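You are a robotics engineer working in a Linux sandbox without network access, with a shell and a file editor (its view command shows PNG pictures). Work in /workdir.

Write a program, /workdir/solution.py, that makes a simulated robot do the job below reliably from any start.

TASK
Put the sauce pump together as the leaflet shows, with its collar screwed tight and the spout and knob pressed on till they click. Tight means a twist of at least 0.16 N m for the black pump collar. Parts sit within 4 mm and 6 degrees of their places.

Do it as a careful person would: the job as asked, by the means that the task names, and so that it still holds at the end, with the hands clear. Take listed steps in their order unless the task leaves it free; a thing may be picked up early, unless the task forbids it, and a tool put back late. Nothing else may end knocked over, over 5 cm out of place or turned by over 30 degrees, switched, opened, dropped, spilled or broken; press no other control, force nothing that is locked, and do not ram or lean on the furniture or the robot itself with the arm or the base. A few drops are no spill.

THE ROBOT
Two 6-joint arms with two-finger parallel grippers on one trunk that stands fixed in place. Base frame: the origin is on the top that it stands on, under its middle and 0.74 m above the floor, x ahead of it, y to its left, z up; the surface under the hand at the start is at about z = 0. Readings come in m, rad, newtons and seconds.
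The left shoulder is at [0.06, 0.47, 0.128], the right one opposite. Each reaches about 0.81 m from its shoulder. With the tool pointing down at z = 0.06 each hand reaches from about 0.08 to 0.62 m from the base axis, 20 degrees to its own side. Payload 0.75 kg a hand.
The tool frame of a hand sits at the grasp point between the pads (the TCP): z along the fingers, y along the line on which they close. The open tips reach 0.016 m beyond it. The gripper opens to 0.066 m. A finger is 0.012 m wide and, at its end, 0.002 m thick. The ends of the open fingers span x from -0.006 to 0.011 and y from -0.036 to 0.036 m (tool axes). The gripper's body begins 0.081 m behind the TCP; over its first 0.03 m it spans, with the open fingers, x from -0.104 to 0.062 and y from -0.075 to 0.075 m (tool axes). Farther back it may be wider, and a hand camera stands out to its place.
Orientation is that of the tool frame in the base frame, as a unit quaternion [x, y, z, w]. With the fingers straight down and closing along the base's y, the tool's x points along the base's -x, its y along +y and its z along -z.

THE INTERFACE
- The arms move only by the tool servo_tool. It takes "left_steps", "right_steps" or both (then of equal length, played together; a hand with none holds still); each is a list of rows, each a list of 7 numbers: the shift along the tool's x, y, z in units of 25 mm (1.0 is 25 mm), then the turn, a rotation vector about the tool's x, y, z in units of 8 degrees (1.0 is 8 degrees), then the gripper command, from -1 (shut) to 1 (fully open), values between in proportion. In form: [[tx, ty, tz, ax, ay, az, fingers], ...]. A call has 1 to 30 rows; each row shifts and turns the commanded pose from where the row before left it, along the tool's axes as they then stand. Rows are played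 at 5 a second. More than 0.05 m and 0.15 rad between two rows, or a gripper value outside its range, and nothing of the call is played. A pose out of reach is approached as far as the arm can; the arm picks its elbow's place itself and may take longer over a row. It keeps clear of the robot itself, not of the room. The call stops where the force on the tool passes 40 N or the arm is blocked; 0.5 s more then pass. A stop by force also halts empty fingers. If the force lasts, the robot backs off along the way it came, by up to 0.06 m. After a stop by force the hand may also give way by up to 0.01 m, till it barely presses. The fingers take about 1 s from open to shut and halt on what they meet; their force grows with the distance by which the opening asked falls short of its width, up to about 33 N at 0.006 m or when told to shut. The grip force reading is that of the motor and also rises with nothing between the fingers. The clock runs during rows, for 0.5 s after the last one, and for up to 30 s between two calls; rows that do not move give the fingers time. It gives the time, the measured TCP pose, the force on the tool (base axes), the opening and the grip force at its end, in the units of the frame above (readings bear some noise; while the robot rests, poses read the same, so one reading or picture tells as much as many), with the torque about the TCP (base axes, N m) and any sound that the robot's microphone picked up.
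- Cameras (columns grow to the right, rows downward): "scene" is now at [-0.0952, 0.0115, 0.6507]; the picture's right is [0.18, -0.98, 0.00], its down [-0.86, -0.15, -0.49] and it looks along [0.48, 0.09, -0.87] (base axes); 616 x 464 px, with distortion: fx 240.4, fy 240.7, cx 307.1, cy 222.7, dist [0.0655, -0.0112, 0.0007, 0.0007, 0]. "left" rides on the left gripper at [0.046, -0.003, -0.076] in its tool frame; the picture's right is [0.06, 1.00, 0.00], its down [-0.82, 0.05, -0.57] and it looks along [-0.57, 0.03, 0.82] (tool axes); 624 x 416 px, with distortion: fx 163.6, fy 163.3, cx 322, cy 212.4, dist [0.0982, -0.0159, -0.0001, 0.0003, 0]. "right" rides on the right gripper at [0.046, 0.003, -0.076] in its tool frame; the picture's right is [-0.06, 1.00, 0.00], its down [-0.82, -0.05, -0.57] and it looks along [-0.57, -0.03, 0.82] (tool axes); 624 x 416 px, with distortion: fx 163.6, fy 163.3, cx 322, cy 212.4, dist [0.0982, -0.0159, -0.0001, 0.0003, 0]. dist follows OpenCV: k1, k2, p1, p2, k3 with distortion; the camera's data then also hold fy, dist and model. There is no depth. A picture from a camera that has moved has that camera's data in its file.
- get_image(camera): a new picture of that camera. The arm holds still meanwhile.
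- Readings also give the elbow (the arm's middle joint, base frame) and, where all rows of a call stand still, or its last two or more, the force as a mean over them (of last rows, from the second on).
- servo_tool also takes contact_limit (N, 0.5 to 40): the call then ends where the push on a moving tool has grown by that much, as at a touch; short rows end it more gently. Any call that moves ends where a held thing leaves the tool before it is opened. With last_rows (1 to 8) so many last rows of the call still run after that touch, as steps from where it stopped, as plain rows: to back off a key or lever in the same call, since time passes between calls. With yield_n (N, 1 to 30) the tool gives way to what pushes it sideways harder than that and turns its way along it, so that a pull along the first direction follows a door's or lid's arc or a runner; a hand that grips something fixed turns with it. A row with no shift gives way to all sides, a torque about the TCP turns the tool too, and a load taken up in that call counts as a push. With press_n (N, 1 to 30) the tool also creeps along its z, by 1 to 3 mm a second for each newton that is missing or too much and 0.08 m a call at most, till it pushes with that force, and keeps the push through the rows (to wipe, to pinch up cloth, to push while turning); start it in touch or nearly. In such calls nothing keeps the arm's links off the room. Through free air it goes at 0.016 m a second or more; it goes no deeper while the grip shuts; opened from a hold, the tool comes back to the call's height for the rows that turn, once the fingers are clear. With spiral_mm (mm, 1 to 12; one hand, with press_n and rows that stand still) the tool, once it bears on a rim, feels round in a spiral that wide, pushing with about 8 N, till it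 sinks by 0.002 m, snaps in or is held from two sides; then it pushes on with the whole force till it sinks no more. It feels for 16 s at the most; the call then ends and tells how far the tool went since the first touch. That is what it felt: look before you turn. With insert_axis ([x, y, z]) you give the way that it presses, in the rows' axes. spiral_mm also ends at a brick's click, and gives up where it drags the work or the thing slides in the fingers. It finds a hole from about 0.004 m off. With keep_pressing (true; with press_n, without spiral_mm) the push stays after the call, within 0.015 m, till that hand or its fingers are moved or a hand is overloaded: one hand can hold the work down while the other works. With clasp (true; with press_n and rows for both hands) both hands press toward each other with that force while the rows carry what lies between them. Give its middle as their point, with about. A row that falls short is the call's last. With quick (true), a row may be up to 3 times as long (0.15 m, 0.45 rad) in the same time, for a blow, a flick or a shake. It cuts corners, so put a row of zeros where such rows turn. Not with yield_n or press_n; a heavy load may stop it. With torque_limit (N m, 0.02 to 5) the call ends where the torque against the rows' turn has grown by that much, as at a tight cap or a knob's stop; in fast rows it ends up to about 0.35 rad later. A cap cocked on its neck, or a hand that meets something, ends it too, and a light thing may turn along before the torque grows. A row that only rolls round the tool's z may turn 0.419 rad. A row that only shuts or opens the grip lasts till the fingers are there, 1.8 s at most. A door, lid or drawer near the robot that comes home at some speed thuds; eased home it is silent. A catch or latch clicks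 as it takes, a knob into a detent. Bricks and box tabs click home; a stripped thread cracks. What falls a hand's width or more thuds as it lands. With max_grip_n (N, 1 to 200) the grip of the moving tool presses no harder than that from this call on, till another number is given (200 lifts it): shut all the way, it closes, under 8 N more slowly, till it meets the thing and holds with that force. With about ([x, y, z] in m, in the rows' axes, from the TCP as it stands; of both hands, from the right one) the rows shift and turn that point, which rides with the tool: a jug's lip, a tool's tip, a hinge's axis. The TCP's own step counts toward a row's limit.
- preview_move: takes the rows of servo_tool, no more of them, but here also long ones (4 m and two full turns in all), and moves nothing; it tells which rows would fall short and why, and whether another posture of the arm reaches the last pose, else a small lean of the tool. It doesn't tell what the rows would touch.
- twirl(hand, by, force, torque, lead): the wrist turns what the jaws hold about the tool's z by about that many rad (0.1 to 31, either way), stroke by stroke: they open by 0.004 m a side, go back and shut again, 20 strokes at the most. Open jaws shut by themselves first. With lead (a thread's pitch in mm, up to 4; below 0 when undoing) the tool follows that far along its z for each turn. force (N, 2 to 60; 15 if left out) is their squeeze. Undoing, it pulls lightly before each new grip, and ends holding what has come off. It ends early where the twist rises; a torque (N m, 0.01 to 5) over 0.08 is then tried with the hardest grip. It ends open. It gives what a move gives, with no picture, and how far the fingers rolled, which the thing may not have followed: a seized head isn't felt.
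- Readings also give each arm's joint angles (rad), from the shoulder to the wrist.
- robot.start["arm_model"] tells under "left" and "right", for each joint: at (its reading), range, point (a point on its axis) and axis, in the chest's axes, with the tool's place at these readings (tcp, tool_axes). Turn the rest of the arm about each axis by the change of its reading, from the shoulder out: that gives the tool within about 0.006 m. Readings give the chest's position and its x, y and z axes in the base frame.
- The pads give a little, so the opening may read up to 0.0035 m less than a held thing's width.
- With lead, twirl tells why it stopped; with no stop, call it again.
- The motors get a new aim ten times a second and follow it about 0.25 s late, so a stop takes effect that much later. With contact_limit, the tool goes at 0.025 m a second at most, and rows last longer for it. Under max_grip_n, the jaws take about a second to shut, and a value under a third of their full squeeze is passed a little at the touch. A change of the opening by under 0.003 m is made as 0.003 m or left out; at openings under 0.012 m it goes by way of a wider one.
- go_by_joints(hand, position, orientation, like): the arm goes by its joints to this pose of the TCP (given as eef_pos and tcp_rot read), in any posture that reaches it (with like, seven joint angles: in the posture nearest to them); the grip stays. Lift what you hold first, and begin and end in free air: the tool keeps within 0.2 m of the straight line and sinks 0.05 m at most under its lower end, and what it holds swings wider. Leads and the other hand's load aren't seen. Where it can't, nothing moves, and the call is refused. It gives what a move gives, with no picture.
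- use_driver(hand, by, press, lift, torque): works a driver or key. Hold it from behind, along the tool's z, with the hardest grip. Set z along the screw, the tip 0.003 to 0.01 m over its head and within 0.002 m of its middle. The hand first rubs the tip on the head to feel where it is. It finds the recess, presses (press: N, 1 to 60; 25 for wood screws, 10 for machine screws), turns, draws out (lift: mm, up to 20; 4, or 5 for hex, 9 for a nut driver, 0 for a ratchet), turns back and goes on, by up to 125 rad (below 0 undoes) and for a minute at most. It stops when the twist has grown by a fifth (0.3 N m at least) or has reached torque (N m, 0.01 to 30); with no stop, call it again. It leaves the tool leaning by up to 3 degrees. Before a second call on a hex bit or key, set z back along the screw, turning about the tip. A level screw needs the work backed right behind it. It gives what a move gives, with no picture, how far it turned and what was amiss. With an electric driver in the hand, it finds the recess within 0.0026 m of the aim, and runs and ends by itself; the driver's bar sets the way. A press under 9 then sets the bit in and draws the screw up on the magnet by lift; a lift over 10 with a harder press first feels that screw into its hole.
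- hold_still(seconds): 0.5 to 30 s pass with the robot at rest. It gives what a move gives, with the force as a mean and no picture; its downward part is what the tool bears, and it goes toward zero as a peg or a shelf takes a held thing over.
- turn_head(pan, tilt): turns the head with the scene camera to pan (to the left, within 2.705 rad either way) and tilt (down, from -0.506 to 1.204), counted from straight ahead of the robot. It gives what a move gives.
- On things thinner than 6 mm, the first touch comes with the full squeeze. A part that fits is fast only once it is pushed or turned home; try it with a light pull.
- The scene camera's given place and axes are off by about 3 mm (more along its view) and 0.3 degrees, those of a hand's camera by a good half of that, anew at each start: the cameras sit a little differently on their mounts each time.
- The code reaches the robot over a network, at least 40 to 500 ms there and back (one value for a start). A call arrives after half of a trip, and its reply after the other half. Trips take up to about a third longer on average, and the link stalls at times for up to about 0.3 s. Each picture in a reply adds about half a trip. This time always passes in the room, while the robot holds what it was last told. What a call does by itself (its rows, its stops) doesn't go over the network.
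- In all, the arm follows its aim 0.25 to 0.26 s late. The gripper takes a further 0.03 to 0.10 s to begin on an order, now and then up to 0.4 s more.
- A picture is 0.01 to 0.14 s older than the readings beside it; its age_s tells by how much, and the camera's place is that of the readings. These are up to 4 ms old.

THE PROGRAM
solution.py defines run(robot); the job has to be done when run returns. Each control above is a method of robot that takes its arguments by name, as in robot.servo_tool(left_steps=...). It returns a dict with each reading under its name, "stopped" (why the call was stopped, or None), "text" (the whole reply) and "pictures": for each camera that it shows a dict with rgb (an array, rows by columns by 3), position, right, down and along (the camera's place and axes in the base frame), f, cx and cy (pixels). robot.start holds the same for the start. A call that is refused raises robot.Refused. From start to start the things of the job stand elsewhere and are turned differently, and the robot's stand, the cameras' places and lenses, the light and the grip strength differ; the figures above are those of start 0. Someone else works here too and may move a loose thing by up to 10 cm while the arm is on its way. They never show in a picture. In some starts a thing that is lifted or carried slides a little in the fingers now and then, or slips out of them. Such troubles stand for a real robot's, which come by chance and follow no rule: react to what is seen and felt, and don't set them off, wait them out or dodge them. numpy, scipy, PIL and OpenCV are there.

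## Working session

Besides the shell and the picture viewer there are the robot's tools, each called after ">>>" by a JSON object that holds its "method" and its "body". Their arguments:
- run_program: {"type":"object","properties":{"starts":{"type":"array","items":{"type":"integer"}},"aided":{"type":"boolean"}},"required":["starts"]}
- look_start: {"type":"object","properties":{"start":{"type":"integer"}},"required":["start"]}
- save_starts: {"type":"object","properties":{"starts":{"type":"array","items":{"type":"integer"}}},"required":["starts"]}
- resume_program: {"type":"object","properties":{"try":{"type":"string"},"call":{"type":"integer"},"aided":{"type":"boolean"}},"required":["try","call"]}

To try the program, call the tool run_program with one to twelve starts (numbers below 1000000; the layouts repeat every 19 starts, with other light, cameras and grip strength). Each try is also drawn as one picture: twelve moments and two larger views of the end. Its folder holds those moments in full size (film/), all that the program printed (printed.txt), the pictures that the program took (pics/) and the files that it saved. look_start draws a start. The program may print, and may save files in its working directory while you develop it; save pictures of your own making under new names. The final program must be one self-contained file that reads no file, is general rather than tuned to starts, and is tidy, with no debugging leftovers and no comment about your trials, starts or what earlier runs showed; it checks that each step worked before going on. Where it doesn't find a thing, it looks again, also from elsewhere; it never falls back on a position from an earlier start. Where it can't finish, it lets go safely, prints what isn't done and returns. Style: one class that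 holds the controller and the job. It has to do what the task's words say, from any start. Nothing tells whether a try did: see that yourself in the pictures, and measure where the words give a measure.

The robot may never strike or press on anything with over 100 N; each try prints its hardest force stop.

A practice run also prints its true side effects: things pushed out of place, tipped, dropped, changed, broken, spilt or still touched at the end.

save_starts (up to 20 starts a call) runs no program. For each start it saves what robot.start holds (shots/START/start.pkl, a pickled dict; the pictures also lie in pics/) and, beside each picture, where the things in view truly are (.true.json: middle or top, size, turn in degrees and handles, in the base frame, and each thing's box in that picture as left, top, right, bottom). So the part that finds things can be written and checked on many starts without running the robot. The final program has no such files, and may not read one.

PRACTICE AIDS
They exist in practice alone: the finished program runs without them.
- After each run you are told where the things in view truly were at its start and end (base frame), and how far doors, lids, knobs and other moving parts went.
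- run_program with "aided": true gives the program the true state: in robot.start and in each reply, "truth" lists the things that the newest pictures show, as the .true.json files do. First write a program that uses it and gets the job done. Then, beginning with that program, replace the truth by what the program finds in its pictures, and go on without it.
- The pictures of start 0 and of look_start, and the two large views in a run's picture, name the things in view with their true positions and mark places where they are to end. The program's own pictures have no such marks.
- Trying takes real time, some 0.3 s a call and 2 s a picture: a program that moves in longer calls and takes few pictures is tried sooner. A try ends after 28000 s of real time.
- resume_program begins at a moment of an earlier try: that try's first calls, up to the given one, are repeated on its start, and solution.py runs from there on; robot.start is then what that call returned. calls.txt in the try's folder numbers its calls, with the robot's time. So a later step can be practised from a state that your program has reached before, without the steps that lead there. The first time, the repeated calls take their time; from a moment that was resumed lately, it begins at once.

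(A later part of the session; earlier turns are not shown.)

```bash
cd /workdir && cat dev/vis.py && cat dev/tab.py && python3 dev/tab.py && cat dev/lib0.py && cat dev/sheet.py
```

```text
"""dev version of the edge model tools"""
import numpy as np, cv2, pickle, json
from scipy.spatial.transform import Rotation as Rot
from scipy.ndimage import map_coordinates
np.set_printoptions(precision=4, suppress=True, linewidth=200)
def frame(p=(0,0,0),R=None):
    T=np.eye(4); T[:3,3]=p
    if R is not None: T[:3,:3]=R
    return T
def twist(v): return frame(v[:3],cv2.Rodrigues(np.asarray(v[3:6],float))[0])
def untwist(T): return np.r_[T[:3,3],Rot.from_matrix(T[:3,:3]).as_rotvec()]
def inv(T): return frame(-T[:3,:3].T@T[:3,3],T[:3,:3].T)
def app(T,P): return P@T[:3,:3].T+T[:3,3]
def planar(x,y,yaw,z=0): return twist([x,y,z,0,0,yaw])
class View:
    def __init__(s,d):
        s.rgb=d['rgb']; s.f=np.array([d['f'],d['fy']]); s.c=np.array([d['cx'],d['cy']]); s.k=np.array(d['dist'])
        U,_,V=np.linalg.svd(np.c_[d['right'],d['down'],d['along']])
        s.T=frame(d['position'],U@V)
        s.img=np.sqrt(s.rgb.astype(np.float32)+6)*16
    def pix(s,P):
        z=np.maximum(P[...,2],1e-3); x=np.clip(P[...,0]/z,-2.3,2.3); y=np.clip(P[...,1]/z,-2.3,2.3); r=np.minimum(x*x+y*y,5.3); k=s.k
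        g=1+k[0]*r+k[1]*r*r
        return np.stack([x*g+2*k[2]*x*y+k[3]*(r+2*x*x),y*g+k[2]*(r+2*y*y)+2*k[3]*x*y],-1)*s.f+s.c
    def ray(s,uv):
        K=np.array([[s.f[0],0,s.c[0]],[0,s.f[1],s.c[1]],[0,0,1]])
        n=cv2.undistortPoints(np.asarray(uv,float).reshape(-1,1,2),K,s.k).reshape(-1,2)
        return np.c_[n,np.ones(len(n))]
class Shape:
    def __init__(s): s.lines=[]; s.rings=[]; s.tubes=[]; s.boxes=[]; s.cyls=[]
    def line(s,a,b,tag=''): s.lines.append((np.array(a,float),np.array(b,float),tag))
    def rect(s,hx,hy,z,tag='',c=(0,0),cut=0.003):
        for g in(-1,1):
            s.line((c[0]-hx+cut,c[1]+g*hy,z),(c[0]+hx-cut,c[1]+g*hy,z),tag); s.line((c[0]+g*hx,c[1]-hy+cut,z),(c[0]+g*hx,c[1]+hy-cut,z),tag)
    def posts(s,hx,hy,z0,z1,tag=''):
        for a in(-1,1):
            for b in(-1,1): s.line((a*hx,b*hy,z0),(a*hx,b*hy,z1),tag)
    def ring(s,x,z,r,tag=''): s.rings.append((np.array([x,0,z]),r,tag))
    def tube(s,a,b,r,tag=''): s.tubes.append((np.array(a,float),np.array(b,float),r,tag))
    def box(s,lo,hi): s.boxes.append((np.array(lo,float),np.array(hi,float)))
    def cyl(s,x,z0,z1,r,ri=0): s.cyls.append((x,z0,z1,r,ri))
    def post(s,x,z0,z1,r,tag=''):
        s.tube((x,0,z0),(x,0,z1),r,tag); s.cyl(x,z0,z1,r)
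    def samples(s,eye,n=12):
        P=[];D=[];G=[]; t=(np.arange(n)+.5)/n
        def seg(a,b,tag):
            P.append(a+t[:,None]*(b-a)); D.append(np.tile((b-a)/n,(n,1))); G.extend([tag]*n)
        for a,b,tag in s.lines: seg(a,b,tag)
        for c,r,tag in s.rings:
            a=(np.arange(3*n)+.5)/(3*n)*2*np.pi
            P.append(c+r*np.c_[np.cos(a),np.sin(a),0*a]); D.append(r*2*np.pi/(3*n)*np.c_[-np.sin(a),np.cos(a),0*a]); G.extend([tag]*3*n)
        for a,b,r,tag in s.tubes:
            u=(b-a)/np.linalg.norm(b-a); e=eye-a; e=e-u*(e@u); d=max(np.linalg.norm(e),r*1.001); e=e/np.linalg.norm(e); w=np.cross(u,e)
            for g in(-1,1):
                o=r*(e*r/d+g*w*np.sqrt(1-(r/d)**2)); seg(a+o,b+o,tag)
        return np.vstack(P),np.vstack(D),np.array(G)
    def hides(s,P,eye,m=0.0004):
        d=eye-P; d=np.where(np.abs(d)<1e-9,1e-9,d); hid=np.zeros(len(P),bool)
        for lo,hi in s.boxes:
            a=(lo+m-P)/d; b=(hi-m-P)/d
            hid|=np.maximum(np.minimum(a,b).max(1),0)<np.minimum(np.maximum(a,b).min(1),1)
        for x,z0,z1,r,ri in s.cyls:
            a=(z0+m-P[:,2])/d[:,2]; b=(z1-m-P[:,2])/d[:,2]
            t0=np.maximum(np.minimum(a,b),0); t1=np.minimum(np.maximum(a,b),1)
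            q=P[:,:2]-[x,0]; e=d[:,:2]
            t=np.clip(-(q*e).sum(1)/(e*e).sum(1),t0,t1)
            rad=lambda t: np.linalg.norm(q+t[:,None]*e,axis=1)
            hid|=(t0<t1)&(rad(t)<r-m)&(np.maximum(rad(t0),rad(t1))>ri+m)
        return hid
DIM=dict(w_hx=.075,w_hy=.0525,w_top=.095,w_t=.002,w_fx=.077,w_fy=.0545,w_fz=.004,
 b_hx=.052,b_hy=.018,b_fz=.010,b_x=-.028,b_r=.015,b_ri=.012,b_top=.114,b_th=.100,r_x=.036,r_r=.007,r_sh=.102,r_top=.114,r_rs=.0055,
 l_hx=.078,l_hy=.0555,l_z0=.008,l_z=.010,l_bx=-.028,l_br=.022,l_bi=.0165,l_top=.024,l_sx=.036,l_sr=.009,
 h_hx=.06,h_hy=.035,h_z=.03,
 p_rr=.005,p_rs=.0035,p_sh=.134,p_top=.144,p_r=.011,p_z0=.052,p_z1=.068,
 c_r=.021,c_ri=.0065,c_top=.02,k_r=.02,k_z0=.018,k_z1=.026,k_hr=.009,
 s_r=.0095,s_z0=.039,s_z1=.065,s_tr=.0045,s_tz=.058,s_len=.06)
def shapes(d):
    d=type('D',(),d); S={}
    s=S['well']=Shape()
    s.rect(d.w_hx,d.w_hy,d.w_top,'w_rim'); s.rect(d.w_fx,d.w_fy,0,'w_foot'); s.posts(d.w_hx,d.w_hy,.01,.09,'w_post')
    for g in(-1,1):
        s.box(np.minimum([g*d.w_hx,-d.w_hy,0],[g*(d.w_hx-d.w_t),-d.w_hy,0]),np.maximum([g*d.w_hx,d.w_hy,d.w_top],[g*(d.w_hx-d.w_t),d.w_hy,d.w_top]))
        s.box(np.minimum([-d.w_hx,g*d.w_hy,0],[-d.w_hx,g*(d.w_hy-d.w_t),0]),np.maximum([d.w_hx,g*d.w_hy,d.w_top],[d.w_hx,g*(d.w_hy-d.w_t),d.w_top]))
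    s.box([-d.w_fx,-d.w_fy,0],[d.w_fx,d.w_fy,d.w_fz])
    s=S['body']=Shape()
    s.rect(d.b_hx,d.b_hy,d.b_fz,'b_foot'); s.rect(d.b_hx,d.b_hy,0,'b_sole'); s.box([-d.b_hx,-d.b_hy,0],[d.b_hx,d.b_hy,d.b_fz])
    s.post(d.b_x,d.b_fz,d.b_th,d.b_r,'b_barrel'); s.cyl(d.b_x,d.b_th,d.b_top,d.b_r-.001); s.ring(d.b_x,d.b_top,d.b_ri,'b_mouth')
    s.post(d.r_x,d.b_fz,d.r_sh,d.r_r,'r_riser'); s.post(d.r_x,d.r_sh,d.r_top,d.r_rs,'r_stub'); s.ring(d.r_x,d.r_top,d.r_rs,'r_top')
    s=S['lid']=Shape()
    s.rect(d.l_hx,d.l_hy,d.l_z,'l_edge'); s.box([-d.l_hx,-d.l_hy,d.l_z0],[d.l_hx,d.l_hy,d.l_z])
    s.ring(d.l_bx,d.l_top,d.l_br,'l_out'); s.ring(d.l_bx,d.l_top,d.l_bi,'l_in'); s.ring(d.l_bx,d.l_z,d.l_br,'l_base'); s.cyl(d.l_bx,d.l_z,d.l_top,d.l_br); s.ring(d.l_sx,d.l_z,d.l_sr,'l_hole')
    s=S['holder']=Shape()
    s.rect(d.h_hx,d.h_hy,d.h_z,'h_top'); s.rect(d.h_hx,d.h_hy,0,'h_sole'); s.posts(d.h_hx,d.h_hy,.002,d.h_z-.002,'h_post'); s.box([-d.h_hx,-d.h_hy,0],[d.h_hx,d.h_hy,d.h_z])
    s=S['plunger']=Shape()
    s.post(0,d.p_z1,d.p_sh,d.p_rr,'p_rod'); s.post(0,d.p_sh,d.p_top,d.p_rs,'p_stub'); s.ring(0,d.p_top,d.p_rs,'p_top'); s.post(0,d.p_z0,d.p_z1,d.p_r,'p_pis'); s.ring(0,d.p_z0,d.p_r,'p_lo'); s.ring(0,d.p_z1,d.p_r,'p_hi')
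    s=S['collar']=Shape()
    s.post(0,0,d.c_top,d.c_r,'c_side'); s.ring(0,0,d.c_r,'c_lo'); s.ring(0,d.c_top,d.c_r,'c_hi')
    s=S['knob']=Shape()
    s.post(0,d.k_z0,d.k_z1,d.k_r,'k_side'); s.ring(0,d.k_z0,d.k_r,'k_lo'); s.ring(0,d.k_z1,d.k_r,'k_hi'); s.post(0,0,d.k_z0,d.k_hr,'k_hub')
    s=S['spout']=Shape()
    s.post(0,d.s_z0,d.s_z1,d.s_r,'s_hub'); s.ring(0,d.s_z1,d.s_r,'s_top'); s.ring(0,d.s_z0,d.s_r,'s_lo'); s.tube((d.s_r,0,d.s_tz),(d.s_len,0,d.s_tz),d.s_tr,'s_tube')
    return S
NAMES={'steel sauce well':'well','pump body':'body','pump lid':'lid','pump plunger':'plunger','black pump collar':'collar','pump spout':'spout','red pump knob':'knob','pump parts holder':'holder'}
def true_poses(things):
    O={}
    for t in things:
        n=NAMES.get(t['name'])
        if n is None: continue
        T=planar(*t['centre'][:2],np.radians(t['yaw']),t['foot_top_z'][0] if n!='spout' else 0)
        if n=='spout': T=T@frame([-.0375,0,0])
        O[n]=T
    return O
def visible(S,O,Tc,name,n=12):
    eye=app(inv(O[name]),Tc[:3,3]); P,D,G=S[name].samples(eye,n); W=app(O[name],P); ok=np.ones(len(P),bool)
    for m in O:
        I=inv(O[m]); ok&=~S[m].hides(app(I,W),app(I,Tc[:3,3]))
    return P,D,G,ok
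def overlay(v,S,O,Tc,k=3,n=24,col=(0,255,0),im=None):
    if im is None: im=cv2.resize(v.rgb,None,fx=k,fy=k,interpolation=cv2.INTER_CUBIC)
    for name in O:
        P,D,G,ok=visible(S,O,Tc,name,n); C=app(inv(Tc)@O[name],P); ok&=C[:,2]>.02
        for u in v.pix(C[ok]):
            cv2.circle(im,tuple(int(a) for a in np.round(((u+.5)*k-.5)*8)),8,col,-1,cv2.LINE_AA,3)
    return im
def load(run):
    st,log=pickle.load(open(run+'/log.pkl','rb')); last=dict(st); out=[]
    for n,k,o in log:
        last={**last,**o}
        for c,p in o.get('pictures',{}).items(): out.append((c,View(p),last,k.get('tag','')))
    return st,out
BLADE=np.array([[.0075,0,.0165],[-.0065,0,.0165],[.0075,.002,.0165],[-.0065,.002,.0165],[-.021,.004,-.056],[-.021,.004,-.062],[.013,.004,-.04],[.012,.03,-.04],[-.021,.03,-.056]])
KNUCK=np.array([[x,y,z] for x,z in((.012,-.038),(.019,-.04),(.0245,-.046),(.027,-.054),(.03,-.08),(-.015,-.06),(-.015,-.085)) for y in(.004,.028)])
def finger_mask(v,M,w,grow=2):
    m=np.zeros(v.rgb.shape[:2],np.uint8); I=inv(M)
    for g in(-1,1):
        for B in(BLADE,KNUCK):
            C=app(I,B*[1,g,1]+[0,g*w/2,0]); n=C[:,:2]/np.maximum(C[:,2:],.004)
            H=cv2.convexHull(n.astype(np.float32))[:,0]; t=np.linspace(0,1,30)[:,None,None]
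            n=(H*(1-t)+np.roll(H,-1,0)*t).transpose(1,0,2).reshape(-1,2)
            cv2.fillPoly(m,[np.round(v.pix(np.c_[n,np.ones(len(n))])).astype(np.int32)],1)
    m[395:]=1
    return cv2.dilate(m,np.ones((2*grow+1,2*grow+1),np.uint8))>0
BLADE=np.array([[.007,0,.0165],[-.003,0,.0165],[.007,.002,.0165],[-.019,.0068,-.058],[.0185,.0056,-.038],[.018,.024,-.042],[-.019,.024,-.058]])
KNUCK=np.array([[x,y,z] for x,z in((.0185,-.039),(.025,-.044),(.028,-.049),(.028,-.056),(.019,-.078),(-.015,-.06),(-.015,-.085)) for y in(.0063,.0245)])
def profiles(v,uv,nrm,R,mask=None,step=.5):
    s=np.arange(-R-1,R+1.01,step); tan=nrm[:,::-1]*[1,-1]
    g=uv[:,None,:]+s[None,:,None]*nrm[:,None,:]
    I=0
    for t in(-1.2,0,1.2):
        m=(g+t*tan[:,None,:]).astype(np.float32); I=I+cv2.remap(v.img,m[...,0],m[...,1],cv2.INTER_CUBIC,borderMode=cv2.BORDER_REPLICATE)/3
    k=int(round(.5/step)); E=((I[:,2*k:]-I[:,:-2*k])**2).mean(-1); s=s[k:-k]
    if mask is not None:
        m=g[:,k:-k].astype(np.float32); E=E*(cv2.remap(mask.astype(np.uint8),m[...,0],m[...,1],cv2.INTER_NEAREST,borderMode=cv2.BORDER_CONSTANT,borderValue=1)==0)
    return s,E
def gather(v,S,O,Tc,mask,n=12,names=None):
    out=[]
    for name in names or O:
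        P,D,G,ok=visible(S,O,Tc,name,n); T=inv(Tc)@O[name]; C=app(T,P); uv=v.pix(C); d=v.pix(app(T,P+.1*D))-uv; ln=np.linalg.norm(d,axis=1)*10
        h,w=v.rgb.shape[:2]
        ok&=(C[:,2]>.02)&(uv[:,0]>4)&(uv[:,0]<w-5)&(uv[:,1]>4)&(uv[:,1]<h-5)&(np.hypot(C[:,0],C[:,1])<1.9*C[:,2])&(ln>1e-3)
        if mask is not None: ok[ok]=~mask[np.round(uv[ok,1]).astype(int),np.round(uv[ok,0]).astype(int)]
        i=np.flatnonzero(ok)
        if len(i): out.append(dict(name=name,i=i,P=P[i],G=G[i],uv=uv[i],n=d[i][:,::-1]*[1,-1]/(ln[i,None]/10),w=np.minimum(ln[i]/4,1)))
    return out
def soft(s,E,s0,sig,eps=6.):
    K=np.exp(-.5*((s[None]-s0[:,None])/sig)**2); A=E*K; m=A.sum(1)
    mean=m/K.sum(1).clip(1e-6)
    return (A*s).sum(1)/(m+1e-6), mean/(mean+eps), mean
def fit_cam(v,S,O,T0,Tc,mask,sigs=(4,3,2,1.5,1,.8),prior=np.r_[[.015]*3,[.1]*3]):
    for sig in sigs:
        A=gather(v,S,O,Tc,mask)
        if not A: return Tc,0,None
        W=np.vstack([app(O[a['name']],a['P']) for a in A]); uv=np.vstack([a['uv'] for a in A]); nr=np.vstack([a['n'] for a in A]); w=np.concatenate([a['w'] for a in A])
        s,E=profiles(v,uv,nr,3*sig+2,mask); s,E=peaks(s,E)
        J=np.stack([((v.pix(app(inv(Tc@twist(e)),W))-uv)*nr).sum(1)/1e-5 for e in np.eye(6)*1e-5],1)
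        x=np.zeros(6); x0=untwist(inv(Tc)@T0)
        for it in range(12):
            r,c,mean=soft(s,E,J@x,sig); ww=w*c/max(sig,1)**2
            H=J.T@(J*ww[:,None])+np.diag(prior**-2); x=np.linalg.solve(H,J.T@(ww*r)+x0/prior**2)
        Tc=Tc@twist(x)
    return Tc,(w*np.log1p(mean/6)).sum()/w.sum(),H
def peaks(s,E,g0=3.):
    g=np.sqrt(E); a,b,c=g[:,:-2],g[:,1:-1],g[:,2:]
    top=(b>a)&(b>=c)&(a>0)&(c>0)
    pos=s[1:-1]+(s[1]-s[0])*np.where(top,.5*(a-c)/np.minimum(a-2*b+c,-1e-6),0)
    A=top*b*b/(b*b+g0*g0)*np.sqrt(b/(b+25))
    k=np.argsort(-A,axis=1)[:,:6]
    return np.take_along_axis(pos,k,1),np.take_along_axis(A,k,1)
def soft(s,A,s0,sig,eps=.08):
    K=A*np.exp(-.5*((s-s0[:,None])/sig)**2); m=K.sum(1)
    return (K*s).sum(1)/(m+1e-9), m/(m+eps), m*60
import json,pickle,glob
for s in range(19):
    th={}
    for c in ['scene','left','right']:
        for t in json.load(open(f'shots/{s}/pics/000_{c}.true.json'))['things']: th[t['name']]=t
    d=pickle.load(open(f'shots/{s}/start.pkl','rb'))
    print(s,d['left_eef_pos'],d['right_eef_pos'],d['head pan, tilt'],d['pictures']['scene']['position'], d['pictures']['scene']['f'])
    for n,t in th.items(): print('    ',n,t['centre'],t['size'],t['yaw'],t['tilt'],t['foot_top_z'],{k:v for k,v in t.items() if k not in('name','centre','size','yaw','tilt','foot_top_z','box')})
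0 [0.3363, 0.1039, 0.227] [0.3109, -0.7326, 0.2193] [0.176, 1.061] [-0.0952  0.0115  0.6507] 240.4
     steel sauce well [0.333, -0.055, 0.048] [0.15, 0.105, 0.095] -63.0 0 [0.0, 0.095] {}
     pump body [0.161, -0.003, 0.057] [0.104, 0.036, 0.114] -69.0 0 [0.0, 0.114] {}
     pump lid [0.41, 0.203, 0.012] [0.156, 0.111, 0.024] -144.0 0 [0.0, 0.024] {}
     pump plunger [0.469, -0.223, 0.078] [0.022, 0.022, 0.144] -85.0 0 [0.006, 0.15] {}
     black pump collar [0.475, 0.015, 0.01] [0.042, 0.042, 0.02] 88.0 0 [0.0, 0.02] {}
     pump spout [0.476, -0.31, 0.05] [0.094, 0.019, 0.03] -85.0 1 [0.034, 0.065] {}
     red pump knob [0.322, -0.214, 0.014] [0.04, 0.04, 0.028] 143.0 0 [0.0, 0.028] {}
     leaflet [0.638, -0.052, 0.133] [0.42, 0.193, 0.265] -92.0 0 [0.0, 0.265] {}
     end fork [0.23, -1.038, 0.016] [0.057, 0.028, 0.032] -90.0 0 [0.0, 0.032] {}
     pump parts holder [0.471, -0.253, 0.026] [0.12, 0.07, 0.052] -85.0 0 [0.0, 0.052] {}
1 [0.33, 0.1234, 0.2287] [0.3081, -0.1723, 0.2591] [-0.023, 1.047] [-0.0933 -0.0015  0.6516] 259.6
     steel sauce well [0.204, -0.043, 0.048] [0.15, 0.105, 0.095] 78.0 0 [0.0, 0.095] {}
     pump body [0.44, 0.164, 0.057] [0.104, 0.036, 0.114] 164.0 0 [0.0, 0.114] {}
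     pump lid [0.176, 0.174, 0.012] [0.156, 0.111, 0.024] 158.0 0 [0.0, 0.024] {}
     pump plunger [0.478, -0.255, 0.078] [0.022, 0.022, 0.144] -111.0 0 [0.006, 0.15] {}
     black pump collar [0.226, -0.184, 0.01] [0.042, 0.042, 0.02] -142.0 0 [0.0, 0.02] {}
     pump spout [0.447, -0.337, 0.05] [0.094, 0.019, 0.03] -111.0 1 [0.034, 0.065] {}
     red pump knob [0.325, -0.012, 0.014] [0.04, 0.04, 0.028] 33.0 0 [0.0, 0.028] {}
     pump parts holder [0.467, -0.283, 0.026] [0.12, 0.07, 0.052] -111.0 0 [0.0, 0.052] {}
     leaflet [0.625, 0.028, 0.133] [0.42, 0.193, 0.265] -90.0 0 [0.0, 0.265] {}
2 [0.2862, 0.0383, 0.2755] [0.283, -0.2109, 0.302] [-0.009, 1.018] [-9.140e-02 -6.000e-04  6.536e-01] 268.5
     steel sauce well [0.362, 0.013, 0.048] [0.15, 0.105, 0.095] -162.0 0 [0.0, 0.095] {}
     pump body [0.381, 0.271, 0.057] [0.104, 0.036, 0.114] -13.0 0 [0.0, 0.114] {}
     pump lid [0.126, 0.048, 0.012] [0.156, 0.111, 0.024] 92.0 0 [0.0, 0.024] {}
     pump plunger [0.379, -0.189, 0.078] [0.022, 0.022, 0.144] -116.0 0 [0.006, 0.15] {}
     black pump collar [0.213, -0.196, 0.01] [0.042, 0.042, 0.02] 39.0 0 [0.0, 0.02] {}
     pump spout [0.34, -0.268, 0.05] [0.094, 0.019, 0.03] -116.0 1 [0.034, 0.065] {}
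     red pump knob [0.127, -0.121, 0.014] [0.04, 0.04, 0.028] 91.0 0 [0.0, 0.028] {}
     pump parts holder [0.365, -0.216, 0.026] [0.12, 0.07, 0.052] -116.0 0 [0.0, 0.052] {}
< truncated lines 230-249 >
....353, -0.243, 0.026] [0.12, 0.07, 0.052] -106.0 0 [0.0, 0.052] {}
     leaflet [0.534, 0.006, 0.133] [0.42, 0.193, 0.265] -89.0 0 [0.0, 0.265] {}
5 [0.3507, 0.0395, 0.2277] [0.3461, -0.2332, 0.2299] [0.084, 1.15] [-0.1007  0.005   0.645 ] 313.0
     steel sauce well [0.171, 0.046, 0.048] [0.15, 0.105, 0.095] 171.0 0 [0.0, 0.095] {}
     pump body [0.317, 0.197, 0.057] [0.104, 0.036, 0.114] -95.0 0 [0.0, 0.114] {}
     pump lid [0.052, 0.288, 0.012] [0.156, 0.111, 0.024] -21.0 0 [0.0, 0.024] {}
     pump plunger [0.292, -0.205, 0.078] [0.022, 0.022, 0.144] -66.0 0 [0.006, 0.15] {}
     black pump collar [0.084, -0.199, 0.01] [0.042, 0.042, 0.02] 17.0 0 [0.0, 0.02] {}
     pump spout [0.327, -0.285, 0.05] [0.094, 0.019, 0.03] -66.0 1 [0.034, 0.065] {}
     red pump knob [0.167, -0.326, 0.014] [0.04, 0.04, 0.028] 2.0 0 [0.0, 0.028] {}
     leaflet [0.481, 0.003, 0.133] [0.42, 0.193, 0.265] -88.0 0 [0.0, 0.265] {}
     pump parts holder [0.304, -0.232, 0.026] [0.12, 0.07, 0.052] -66.0 0 [0.0, 0.052] {}
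6 [0.3456, 0.0708, 0.228] [0.29, -0.2017, 0.2939] [0.098, 1.026] [-0.0923  0.0067  0.653 ] 229.3
     steel sauce well [0.338, 0.099, 0.048] [0.15, 0.105, 0.095] 171.0 0 [0.0, 0.095] {}
     pump body [0.147, 0.246, 0.057] [0.104, 0.036, 0.114] -114.0 0 [0.0, 0.114] {}
     pump lid [0.175, -0.125, 0.012] [0.156, 0.111, 0.024] -102.0 0 [0.0, 0.024] {}
     pump plunger [0.388, -0.046, 0.078] [0.022, 0.022, 0.144] -85.0 0 [0.006, 0.15] {}
     black pump collar [0.334, -0.218, 0.01] [0.042, 0.042, 0.02] -145.0 0 [0.0, 0.02] {}
     pump spout [0.395, -0.133, 0.05] [0.094, 0.019, 0.03] -85.0 1 [0.034, 0.065] {}
     red pump knob [0.297, -0.022, 0.014] [0.04, 0.04, 0.028] 169.0 0 [0.0, 0.028] {}
     pump parts holder [0.39, -0.076, 0.026] [0.12, 0.07, 0.052] -85.0 0 [0.0, 0.052] {}
     leaflet [0.584, -0.01, 0.133] [0.42, 0.193, 0.265] -80.0 0 [0.0, 0.265] {}
7 [0.2725, 0.0956, 0.2825] [0.3149, -0.1597, 0.2291] [0.061, 1.031] [-0.0924  0.0042  0.6527] 259.8
     steel sauce well [0.385, -0.052, 0.048] [0.15, 0.105, 0.095] -90.0 0 [0.0, 0.095] {}
     pump body [0.372, 0.228, 0.057] [0.104, 0.036, 0.114] 61.0 0 [0.0, 0.114] {}
     pump lid [0.199, 0.21, 0.012] [0.156, 0.111, 0.024] 129.0 0 [0.0, 0.024] {}
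     pump plunger [0.424, -0.227, 0.078] [0.022, 0.022, 0.144] -68.0 0 [0.006, 0.15] {}
     black pump collar [0.208, -0.185, 0.01] [0.042, 0.042, 0.02] 14.0 0 [0.0, 0.02] {}
     pump spout [0.456, -0.308, 0.05] [0.094, 0.019, 0.03] -68.0 1 [0.034, 0.065] {}
     red pump knob [0.249, -0.103, 0.014] [0.04, 0.04, 0.028] -169.0 0 [0.0, 0.028] {}
     pump parts holder [0.435, -0.255, 0.026] [0.12, 0.07, 0.052] -68.0 0 [0.0, 0.052] {}
     leaflet [0.605, 0.025, 0.133] [0.42, 0.193, 0.265] -90.0 0 [0.0, 0.265] {}
8 [0.288, 0.0188, 0.2273] [0.3415, -0.4078, 0.2906] [-0.316, 1.004] [-0.0941 -0.0215  0.6545] 253.0
     steel sauce well [0.214, -0.018, 0.048] [0.15, 0.105, 0.095] 41.0 0 [0.0, 0.095] {}
     pump body [0.413, 0.071, 0.057] [0.104, 0.036, 0.114] -82.0 0 [0.0, 0.114] {}
     pump lid [0.176, 0.15, 0.012] [0.156, 0.111, 0.024] -6.0 0 [0.0, 0.024] {}
     pump plunger [0.426, -0.099, 0.078] [0.022, 0.022, 0.144] -107.0 0 [0.006, 0.15] {}
     black pump collar [0.405, -0.364, 0.01] [0.042, 0.042, 0.02] 154.0 0 [0.0, 0.02] {}
     pump spout [0.4, -0.182, 0.05] [0.094, 0.019, 0.03] -107.0 1 [0.034, 0.065] {}
     red pump knob [0.15, -0.249, 0.014] [0.04, 0.04, 0.028] -78.0 0 [0.0, 0.028] {}
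     pump parts holder [0.417, -0.127, 0.026] [0.12, 0.07, 0.052] -107.0 0 [0.0, 0.052] {}
     leaflet [0.603, -0.061, 0.133] [0.42, 0.193, 0.265] -86.0 0 [0.0, 0.265] {}
9 [0.397, 0.4699, 0.2992] [0.3194, -0.3504, 0.3044] [-0.232, 1.155] [-0.1025 -0.0137  0.6447] 284.1
     steel sauce well [0.069, -0.277, 0.048] [0.15, 0.105, 0.095] -1.0 0 [0.0, 0.095] {}
     pump body [-0.05, -0.223, 0.057] [0.104, 0.036, 0.114] -98.0 0 [0.0, 0.114] {}
     pump lid [0.323, -0.109, 0.012] [0.156, 0.111, 0.024] 78.0 0 [0.0, 0.024] {}
     pump plunger [0.127, 0.171, 0.078] [0.022, 0.022, 0.144] 72.0 0 [0.006, 0.15] {}
     black pump collar [0.026, 0.162, 0.01] [0.042, 0.042, 0.02] -154.0 0 [0.0, 0.02] {}
     pump spout [0.155, 0.254, 0.05] [0.094, 0.019, 0.03] 72.0 1 [0.034, 0.065] {}
     red pump knob [0.207, -0.025, 0.014] [0.04, 0.04, 0.028] 32.0 0 [0.0, 0.028] {}
10 [0.3341, 0.1113, 0.2281] [0.3161, -0.1565, 0.2545] [0.14, 1.0] [-0.0911  0.0097  0.6547] 266.9
     steel sauce well [0.434, 0.018, 0.048] [0.15, 0.105, 0.095] -151.0 0 [0.0, 0.095] {}
     pump body [0.25, 0.077, 0.057] [0.104, 0.036, 0.114] 55.0 0 [0.0, 0.114] {}
     pump lid [0.404, 0.236, 0.012] [0.156, 0.111, 0.024] -14.0 0 [0.0, 0.024] {}
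     pump plunger [0.436, -0.138, 0.078] [0.022, 0.022, 0.144] -69.0 0 [0.006, 0.15] {}
     black pump collar [0.297, -0.022, 0.01] [0.042, 0.042, 0.02] -122.0 0 [0.0, 0.02] {}
     pump spout [0.468, -0.219, 0.05] [0.094, 0.019, 0.03] -69.0 1 [0.034, 0.065] {}
     red pump knob [0.414, -0.32, 0.014] [0.04, 0.04, 0.028] 160.0 0 [0.0, 0.028] {}
     pump parts holder [0.447, -0.166, 0.026] [0.12, 0.07, 0.052] -69.0 0 [0.0, 0.052] {}
     leaflet [0.647, 0.057, 0.133] [0.42, 0.193, 0.265] -88.0 0 [0.0, 0.265] {}
11 [0.3411, 0.2409, 0.2514] [0.3486, -0.0535, 0.2274] [0.079, 0.983] [-0.0895  0.0056  0.656 ] 291.1
     steel sauce well [0.389, 0.021, 0.048] [0.15, 0.105, 0.095] -30.0 0 [0.0, 0.095] {}
     pump body [0.463, 0.317, 0.057] [0.104, 0.036, 0.114] 174.0 0 [0.0, 0.114] {}
     pump lid [0.244, 0.268, 0.012] [0.156, 0.111, 0.024] -41.0 0 [0.0, 0.024] {}
     pump plunger [0.36, -0.169, 0.078] [0.022, 0.022, 0.144] -96.0 0 [0.006, 0.15] {}
     black pump collar [0.431, 0.232, 0.01] [0.042, 0.042, 0.02] 140.0 0 [0.0, 0.02] {}
     pump spout [0.351, -0.255, 0.05] [0.094, 0.019, 0.03] -96.0 1 [0.034, 0.065] {}
     red pump knob [0.241, -0.116, 0.014] [0.04, 0.04, 0.028] -59.0 0 [0.0, 0.028] {}
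     pump parts holder [0.357, -0.198, 0.026] [0.12, 0.07, 0.052] -96.0 0 [0.0, 0.052] {}
     leaflet [0.65, 0.064, 0.133] [0.42, 0.193, 0.265] -93.0 0 [0.0, 0.265] {}
12 [0.3207, 0.2688, 0.2527] [0.3446, -0.0766, 0.2282] [0.244, 1.011] [-0.093   0.0166  0.6541] 250.6
     steel sauce well [0.314, 0.105, 0.048] [0.15, 0.105, 0.095] 74.0 0 [0.0, 0.095] {}
     pump body [0.463, 0.215, 0.057] [0.104, 0.036, 0.114] -74.0 0 [0.0, 0.114] {}
     pump lid [0.267, 0.344, 0.012] [0.156, 0.111, 0.024] 110.0 0 [0.0, 0.024] {}
     pump plunger [0.326, -0.087, 0.078] [0.022, 0.022, 0.144] -71.0 0 [0.006, 0.15] {}
     black pump collar [0.239, -0.24, 0.01] [0.042, 0.042, 0.02] 114.0 0 [0.0, 0.02] {}
     pump spout [0.354, -0.169, 0.05] [0.094, 0.019, 0.03] -71.0 1 [0.034, 0.065] {}
     red pump knob [0.129, 0.035, 0.014] [0.04, 0.04, 0.028] 146.0 0 [0.0, 0.028] {}
     pump parts holder [0.336, -0.115, 0.026] [0.12, 0.07, 0.052] -71.0 0 [0.0, 0.052] {}
     leaflet [0.624, 0.035, 0.133] [0.42, 0.193, 0.265] -89.0 0 [0.0, 0.265] {}
13 [0.3257, 0.1361, 0.2783] [0.3389, -0.7021, 0.2182] [0.176, 0.901] [-0.0857  0.0133  0.662 ] 254.9
     steel sauce well [0.208, 0.078, 0.048] [0.15, 0.105, 0.095] -17.0 0 [0.0, 0.095] {}
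     pump body [0.363, 0.017, 0.057] [0.104, 0.036, 0.114] -89.0 0 [0.0, 0.114] {}
     pump lid [0.327, 0.342, 0.012] [0.156, 0.111, 0.024] -101.0 0 [0.0, 0.024] {}
     pump plunger [0.487, -0.132, 0.078] [0.022, 0.022, 0.144] -87.0 0 [0.006, 0.15] {}
     black pump collar [0.339, -0.24, 0.01] [0.042, 0.042, 0.02] 165.0 0 [0.0, 0.02] {}
     pump spout [0.492, -0.22, 0.05] [0.094, 0.019, 0.03] -87.0 1 [0.034, 0.065] {}
     red pump knob [0.167, -0.188, 0.014] [0.04, 0.04, 0.028] 48.0 0 [0.0, 0.028] {}
     end fork [0.23, -1.043, 0.016] [0.057, 0.028, 0.032] 90.0 0 [0.0, 0.032] {}
     leaflet [0.59, 0.192, 0.133] [0.42, 0.193, 0.265] -89.0 0 [0.0, 0.265] {}
     pump parts holder [0.489, -0.162, 0.026] [0.12, 0.07, 0.052] -87.0 0 [0.0, 0.052] {}
14 [0.3503, 0.0438, 0.2277] [0.2763, -0.2199, 0.3151] [-0.14, 0.974] [-0.0894 -0.01    0.6566] 281.8
     steel sauce well [0.217, -0.046, 0.048] [0.15, 0.105, 0.095] -67.0 0 [0.0, 0.095] {}
     pump body [0.381, 0.079, 0.057] [0.104, 0.036, 0.114] 50.0 0 [0.0, 0.114] {}
     pump lid [0.224, 0.238, 0.012] [0.156, 0.111, 0.024] -89.0 0 [0.0, 0.024] {}
     pump plunger [0.443, -0.056, 0.078] [0.022, 0.022, 0.144] -72.0 0 [0.006, 0.15] {}
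     black pump collar [0.356, -0.248, 0.01] [0.042, 0.042, 0.02] 152.0 0 [0.0, 0.02] {}
     pump spout [0.47, -0.139, 0.05] [0.094, 0.019, 0.03] -72.0 1 [0.034, 0.065] {}
     red pump knob [0.131, -0.21, 0.014] [0.04, 0.04, 0.028] -167.0 0 [0.0, 0.028] {}
     pump parts holder [0.452, -0.085, 0.026] [0.12, 0.07, 0.052] -72.0 0 [0.0, 0.052] {}
     leaflet [0.65, 0.068, 0.133] [0.42, 0.193, 0.265] -95.0 0 [0.0, 0.265] {}
15 [0.3279, 0.1295, 0.2287] [0.319, -0.1508, 0.2538] [-0.166, 0.998] [-0.0912 -0.0115  0.6549] 261.3
     steel sauce well [0.343, 0.003, 0.048] [0.15, 0.105, 0.095] -6.0 0 [0.0, 0.095] {}
     pump body [0.429, 0.286, 0.057] [0.104, 0.036, 0.114] -41.0 0 [0.0, 0.114] {}
     pump lid [0.18, 0.168, 0.012] [0.156, 0.111, 0.024] -165.0 0 [0.0, 0.024] {}
     pump plunger [0.296, -0.253, 0.078] [0.022, 0.022, 0.144] -79.0 0 [0.006, 0.15] {}
     black pump collar [0.256, -0.126, 0.01] [0.042, 0.042, 0.02] 159.0 0 [0.0, 0.02] {}
     pump spout [0.313, -0.339, 0.05] [0.094, 0.019, 0.03] -79.0 1 [0.034, 0.065] {}
     red pump knob [0.325, -0.145, 0.014] [0.04, 0.04, 0.028] -10.0 0 [0.0, 0.028] {}
     pump parts holder [0.302, -0.283, 0.026] [0.12, 0.07, 0.052] -79.0 0 [0.0, 0.052] {}
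     leaflet [0.602, -0.019, 0.133] [0.42, 0.193, 0.265] -103.0 0 [0.0, 0.265] {}
16 [0.3363, 0.1051, 0.2281] [0.3613, -0.2085, 0.2289] [-0.211, 0.99] [-0.0913 -0.0148  0.6555] 265.7
     steel sauce well [0.266, -0.025, 0.048] [0.15, 0.105, 0.095] -45.0 0 [0.0, 0.095] {}
     pump body [0.386, 0.163, 0.057] [0.104, 0.036, 0.114] -35.0 0 [0.0, 0.114] {}
     pump lid [0.152, 0.198, 0.012] [0.156, 0.111, 0.024] -81.0 0 [0.0, 0.024] {}
     pump plunger [0.361, -0.298, 0.078] [0.022, 0.022, 0.144] -80.0 0 [0.006, 0.15] {}
     black pump collar [0.26, -0.184, 0.01] [0.042, 0.042, 0.02] -35.0 0 [0.0, 0.02] {}
     pump spout [0.376, -0.384, 0.05] [0.094, 0.019, 0.03] -80.0 1 [0.034, 0.065] {}
     red pump knob [0.348, -0.198, 0.014] [0.04, 0.04, 0.028] -116.0 0 [0.0, 0.028] {}
     pump parts holder [0.366, -0.327, 0.026] [0.12, 0.07, 0.052] -80.0 0 [0.0, 0.052] {}
     leaflet [0.575, -0.175, 0.133] [0.42, 0.193, 0.265] -88.0 0 [0.0, 0.265] {}
17 [0.3213, 0.1456, 0.2593] [0.3309, -0.7111, 0.2208] [0.031, 1.077] [-0.0954  0.002   0.6496] 292.9
     steel sauce well [0.312, 0.019, 0.048] [0.15, 0.105, 0.095] 129.0 0 [0.0, 0.095] {}
     pump body [0.432, 0.195, 0.057] [0.104, 0.036, 0.114] 94.0 0 [0.0, 0.114] {}
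     pump lid [0.236, 0.253, 0.012] [0.156, 0.111, 0.024] -110.0 0 [0.0, 0.024] {}
     pump plunger [0.46, -0.119, 0.078] [0.022, 0.022, 0.144] -82.0 0 [0.006, 0.15] {}
     black pump collar [0.306, -0.254, 0.01] [0.042, 0.042, 0.02] 140.0 0 [0.0, 0.02] {}
     pump spout [0.472, -0.205, 0.05] [0.094, 0.019, 0.03] -82.0 1 [0.034, 0.065] {}
     red pump knob [0.174, -0.007, 0.014] [0.04, 0.04, 0.028] -28.0 0 [0.0, 0.028] {}
     end fork [0.23, -1.038, 0.016] [0.057, 0.028, 0.032] -90.0 0 [0.0, 0.032] {}
     pump parts holder [0.464, -0.148, 0.026] [0.12, 0.07, 0.052] -82.0 0 [0.0, 0.052] {}
     leaflet [0.644, -0.066, 0.133] [0.42, 0.193, 0.265] -97.0 0 [0.0, 0.265] {}
18 [0.3303, 0.1227, 0.2286] [0.3127, -0.1628, 0.2295] [0.093, 1.182] [-0.103   0.0053  0.6432] 242.4
     steel sauce well [0.255, -0.006, 0.048] [0.15, 0.105, 0.095] -95.0 0 [0.0, 0.095] {}
     pump body [0.4, 0.258, 0.057] [0.104, 0.036, 0.114] 86.0 0 [0.0, 0.114] {}
     pump lid [0.209, 0.231, 0.012] [0.156, 0.111, 0.024] 51.0 0 [0.0, 0.024] {}
     pump plunger [0.365, -0.19, 0.078] [0.022, 0.022, 0.144] -100.0 0 [0.006, 0.15] {}
     black pump collar [0.358, -0.05, 0.01] [0.042, 0.042, 0.02] 83.0 0 [0.0, 0.02] {}
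     pump spout [0.35, -0.276, 0.05] [0.094, 0.019, 0.03] -100.0 1 [0.034, 0.065] {}
     red pump knob [0.47, -0.361, 0.014] [0.04, 0.04, 0.028] -20.0 0 [0.0, 0.028] {}
     pump parts holder [0.36, -0.219, 0.026] [0.12, 0.07, 0.052] -100.0 0 [0.0, 0.052] {}
     leaflet [0.597, -0.038, 0.133] [0.42, 0.193, 0.265] -87.0 0 [0.0, 0.265] {}
import numpy as np, pickle, time
from scipy.spatial.transform import Rotation as Rot
np.set_printoptions(precision=4, suppress=True, linewidth=200)
def down(yaw, tilt=0.0):
    """tool pointing down; camera looks toward heading yaw (deg); tilt leans the fingers toward the heading"""
    R0=np.diag([-1.,1,-1])
    return Rot.from_euler('z',yaw,degrees=True).as_matrix()@Rot.from_euler('y',-tilt,degrees=True).as_matrix()@R0
class B:
    def __init__(s,robot):
        s.r=robot; s.last=robot.start; s.g={'left':1.,'right':1.}; s.log=[]
    def pose(s,h):
        return np.array(s.last[h+'_eef_pos']),Rot.from_quat(s.last[h+'_tcp_rot']).as_matrix()
    def call(s,name,**k):
        o=getattr(s.r,name)(**k)
        s.last={**s.last,**o}
        s.log.append((name,k,o))
        return o
    def go(s,h,p,R,**k):
        try:
            o=s.call('go_by_joints',hand=h,position=[float(v) for v in p],orientation=[float(v) for v in Rot.from_matrix(R).as_quat()],**k)
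        except s.r.Refused as e:
            print('refused',h,p,e); return None
        q,Q=s.pose(h)
        print('go',h,np.array(p),'err',(q-p)*1000,np.degrees(Rot.from_matrix(Q@R.T).as_rotvec()),o['stopped'],o['time_s'])
        return o
    def pic(s,c):
        return s.call('get_image',camera=c)
    def save(s,n='log.pkl'):
        pickle.dump((s.r.start,s.log),open(n,'wb'))
def rz(a): return np.array([[np.cos(a),-np.sin(a),0],[np.sin(a),np.cos(a),0],[0,0,1]])
def ry(a): return np.array([[np.cos(a),0,np.sin(a)],[0,1,0],[-np.sin(a),0,np.cos(a)]])
SH={'left':np.array([0.06,0.47,0.128]),'right':np.array([0.06,-0.47,0.128])}
def reach(h,p,R):
    w=np.asarray(p)-0.2*R[:,2]-SH[h]
    return np.linalg.norm(w)
def view_pose(target,dist,heading,ang,off=28):
    """camera at dist from target, seeing it at ang from vertical, off degrees above picture centre"""
    R=down(heading,ang+off-35)
    d=rz(np.radians(heading))@np.array([np.sin(np.radians(ang)),0,-np.cos(np.radians(ang))])
    c=np.asarray(target)-dist*d
    return c-R@np.array([0.046,0,-0.076]),R
def head(h,p): return np.degrees(np.arctan2(p[1]-SH[h][1],p[0]-SH[h][0]))
import pickle,sys,cv2,numpy as np
def pics(run):
    st,log=pickle.load(open(run+'/log.pkl','rb'))
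    return [(k.get('tag',''),c,p) for n,k,o in log for c,p in o.get('pictures',{}).items()]
def sheet(ims,cols,out='dev/v.png'):
    h=max(i.shape[0] for i in ims); w=max(i.shape[1] for i in ims)
    ims=[np.pad(i,((0,h-i.shape[0]),(0,w-i.shape[1]),(0,0))) for i in ims]
    while len(ims)%cols: ims.append(ims[0]*0)
    cv2.imwrite(out,np.vstack([np.hstack(ims[k:k+cols]) for k in range(0,len(ims),cols)])[:,:,::-1])
```

View /workdir/start0/pics/000_scene.png

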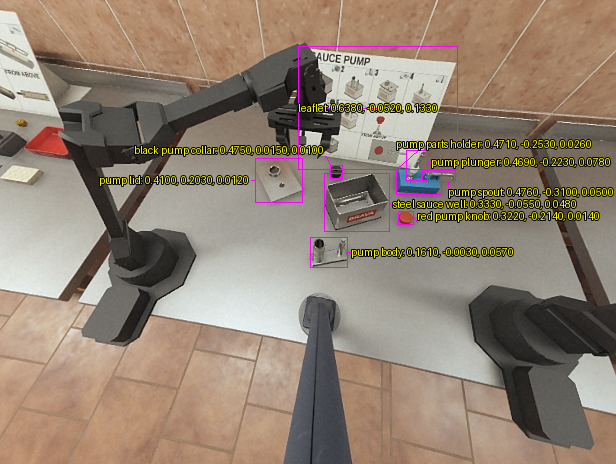

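```bash
cd /workdir && ls runs/004_start4/pics runs/003_start4/pics | head -120; cat dev/e2.py; cat dev/e3.py; cat solution.py | tail -50
```

```text
runs/003_start4/pics:
000_left.json
000_left.png
000_right.json
000_right.png
000_scene.json
000_scene.png
020_left.json
020_left.png
022_left.json
022_left.png
024_left.json
024_left.png
026_left.json
026_left.png
029_left.json
029_left.png
031_left.json
031_left.png

runs/004_start4/pics:
000_left.json
000_left.png
000_right.json
000_right.png
000_scene.json
000_scene.png
003_left.json
003_left.png
006_left.json
006_left.png
008_left.json
008_left.png
012_left.json
012_left.png
014_left.json
014_left.png
018_left.json
018_left.png
020_left.json
020_left.png
025_right.json
025_right.png
028_right.json
028_right.png
032_right.json
032_right.png
036_right.json
036_right.png
038_right.json
038_right.png
042_right.json
042_right.png
def run(robot):
    b=B(robot)
    T={t['name']:t for t in robot.start['truth']}
    def shot(h,tg,dist,hd,ang,tag,off=28):
        p,R=view_pose(tg,dist,hd,ang,off)
        if b.go(h,p+[0,0,0.006],R):
            b.pic(h); b.log[-1][1]['tag']=tag; print('PIC',tag)
    def up(h):
        p,R=b.pose(h); b.go(h,[p[0],p[1],0.28],down(head(h,p),35))
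    h='left'
    b.go('right',[0.3,-0.47,0.3],down(0))
    c=np.array(T['pump body']['centre']); hd=head(h,c)
    shot(h,c+[0,0,0.05],0.13,hd,5,'body top')
    shot(h,c+[0,0,0.03],0.15,hd+25,45,'body 45')
    shot(h,c+[0,0,0.01],0.13,hd+25,65,'body 65',35)
    up(h)
    c=np.array(T['pump lid']['centre']); hd=head(h,c)
    shot(h,c,0.14,hd,5,'lid top')
    shot(h,c,0.12,hd+30,50,'lid 50')
    up(h)
    c=np.array(T['steel sauce well']['centre']); hd=head(h,c)
    shot(h,c,0.17,hd,10,'well top')
    shot(h,c,0.17,hd,30,'well 30')
    b.go(h,[0.3,0.47,0.3],down(0))
    h='right'
    c=np.array(T['steel sauce well']['centre']); hd=head(h,c)
    shot(h,c,0.17,hd,0,'well top r')
    up(h)
    c=np.array(T['red pump knob']['centre']); hd=head(h,c)
    shot(h,c,0.12,hd+40,25,'knob')
    up(h)
    c=np.array(T['black pump collar']['centre']); hd=head(h,c)
    shot(h,c,0.11,hd,10,'collar')
    up(h)
    c=np.array(T['pump plunger']['centre']); hd=head(h,c)
    shot(h,c+[0,0,0.03],0.12,hd-30,65,'plunger',35)
    c=np.array(T['pump spout']['centre']); hd=head(h,c)
    shot(h,c,0.09,hd-30,60,'spout',35)
    up(h)
    shot(h,c,0.11,hd-30,5,'spout top')
    up(h)
    b.save()
def run(robot):
    b=B(robot)
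    rng=np.random.default_rng(int(abs(robot.start['left_eef_pos'][0])*1e4))
    for h in ('left','right'):
        b.go(h,[0.26,0.5*SIDE[h],0.33],down(0))
    o=b.pic('scene')
    T={t['name']:t for t in o['truth']}
    names=['steel sauce well','steel sauce well','pump body','pump lid','pump parts holder']
    for h in ('left','right'):
        n=0
        for it in range(3000):
            c=np.array(T[rng.choice(names)]['centre']); c=c+np.r_[rng.normal(0,0.02,2),0]
            p,R=view_pose(c,rng.uniform(0.13,0.26),head(h,c)+rng.uniform(-75,75),rng.uniform(5,60),rng.uniform(15,35))
            M=np.eye(4); M[:3,:3]=R; M[:3,3]=p; qs=ik(h,M)
            if p[2]<0.19 or p[2]>0.27 or p[0]>0.44 or np.hypot(*p[:2])<0.15 or not qs or qs[0][4]<0.3 or abs(qs[0][3])>1.7 or qs[0][2]<0.6: continue
            q=qs[0]
            if b.go(h,p+[0,0,0.008],R,like=[float(v) for v in np.insert(q,2,0)]):
                o=b.call('hold_still',seconds=0.5)
                o=b.pic(h); n+=1
                if n==24: break
        b.go(h,[0.26,0.5*SIDE[h],0.33],down(0))
        if h=='left':
            for g in (1,0.5,0,-0.5,-1,1):
                o=b.call('servo_tool',left_steps=[[0]*6+[g]]*5); b.pic(h); b.log[-1][1]['tag']='finger'
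    b.pic('scene')
    b.save()
    R=R@ry(q[2]-np.pi/2); p=p+R@[L[3],0,0]
    R=R@rx(-s*q[3])@ry(q[4])@rx(-s*q[5])@TOOL
    T=np.eye(4); T[:3,:3]=R; T[:3,3]=p+R@[L[5],0,L[4]]; return T
def joints(r,h): q=np.array(r[h+'_joint angles']); return q[[0,1,3,4,5,6]]
def read(r,h):
    T=np.eye(4); T[:3,:3]=Rot.from_quat(r[h+'_tcp_rot']).as_matrix(); T[:3,3]=r[h+'_eef_pos']; return T
LO=np.array([-3.05,-1.81,0.2,-3.05,-1.83,-3.05]); HI=np.array([3.05,1.22,3.10,3.05,2.19,3.05])
def ik(h,T):
    s=SIDE[h]; w=T[:3,3]-0.2*T[:3,2]-[0.06,0.47*s,0.128]; a=np.hypot(0.06,0.3); d=np.linalg.norm(w)
    if d>a+0.3-0.002 or d<0.05: return []
    hd=np.arctan2(w[1],w[0]); b=np.arccos((a*a+d*d-.09)/(2*a*d)); c=np.arccos((d*d-a*a-.09)/(2*a*.3))
    off=np.arctan2(.06,.3); q1=np.arctan2(np.hypot(w[0],w[1]),w[2])-b-off; q2=c+off
    M=(rz(hd)@ry(q1+q2-np.pi/2)).T@T[:3,:3]@TOOL.T
    out=[]
    for g in(1,-1):
        q4=g*np.arccos(np.clip(M[0,0],-1,1)); q3=np.arctan2(g*M[1,0],-g*M[2,0]); q5=np.arctan2(g*M[0,1],g*M[0,2])
        q=np.array([-s*hd,q1,q2,-s*q3,q4,-s*q5])
        if np.all(q>LO) and np.all(q<HI): out.append(q)
    return out
def chain(h,q):
    s=SIDE[h]; p0=np.array([0.06,0.47*s,0.128]); R0=rz(-s*q[0]); R1=R0@ry(q[1]); p2=p0+R1@[.06,0,.3]
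    R2=R1@ry(q[2]-np.pi/2); p4=p2+R2@[.3,0,0]; R3=R2@rx(-s*q[3]); R4=R3@ry(q[4]); R=R4@rx(-s*q[5])@TOOL
    T=np.eye(4); T[:3,:3]=R; T[:3,3]=p4+R[:,2]*.2
    return T,np.array([p0,p0,p2,p4,p4,p4]),np.array([[0,0,-s],R0[:,1],R0[:,1],-s*R2[:,0],R3[:,1],-s*R4[:,0]])
def gravity(h,q):
    T,P,A=chain(h,q)
    ms=[(1,.8,P[1]+.7*(P[2]-P[1])),(2,.32,P[2]+.35*(P[3]-P[2])),(3,.41,P[2]+.8*(P[3]-P[2])),(4,.12,P[3]+.05*T[:3,2]),(5,.6,P[3]+.115*T[:3,2]-.01*T[:3,0])]
    return np.array([sum(np.cross(c-P[j],[0,0,-9.81*m])@A[j] for k,m,c in ms if k>=j) for j in range(6)])
def jac(h,q):
    T,P,A=chain(h,q); return np.vstack([np.cross(A,T[:3,3]-P).T,A.T])
def run(robot):
    b=B(robot); out=[]
    for h in SIDE: b.go(h,[0.26,0.5*SIDE[h],0.33],down(0))
    def rows(h,qa,qb,n):
        Ts=[fk(h,qa+(qb-qa)*k/n) for k in range(n+1)]; R=[]
        for A,C in zip(Ts,Ts[1:]):
            D=np.linalg.inv(A)@C; R.append([*map(float,D[:3,3]/.025),*map(float,Rot.from_matrix(D[:3,:3]).as_rotvec(degrees=True)/8),1.])
        return R
    def rec(h,qa,d,tag):
        q=min(ik(h,read(b.last,h)),key=lambda a:abs(a-qa).sum()); out.append((h,tag,qa,d,q,b.last[h+'_contact_force'],b.last['time_s']))
    for h in SIDE:
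        for q in ([.5,-.3,2.0,.0,1.2,0],[.6,.1,1.5,.5,1.0,1],[.7,.4,1.0,-.6,1.4,-1],[.7,.65,.6,0.1,1.2,0.5],[0.3,-.7,2.2,0.9,1.3,0.5]):
            q=np.array(q); T=fk(h,q); b.go(h,T[:3,3],T[:3,:3],like=[float(v) for v in np.insert(q,2,0)])
            for d in (np.array([1,1,-1,1,1,1]),np.array([-1,-1,1,-1,-1,-1])):
                b.call('servo_tool',**{h+'_steps':rows(h,q,q-.05*d,3)})
                b.call('servo_tool',**{h+'_steps':rows(h,q-.05*d,q,5)}); rec(h,q,d,0)
                b.call('hold_still',seconds=.5); rec(h,q,d,1)
                b.call('hold_still',seconds=3); rec(h,q,d,2)
        b.go(h,[0.26,0.5*SIDE[h],0.33],down(0))
    pickle.dump(out,open('servo.pkl','wb'))
```

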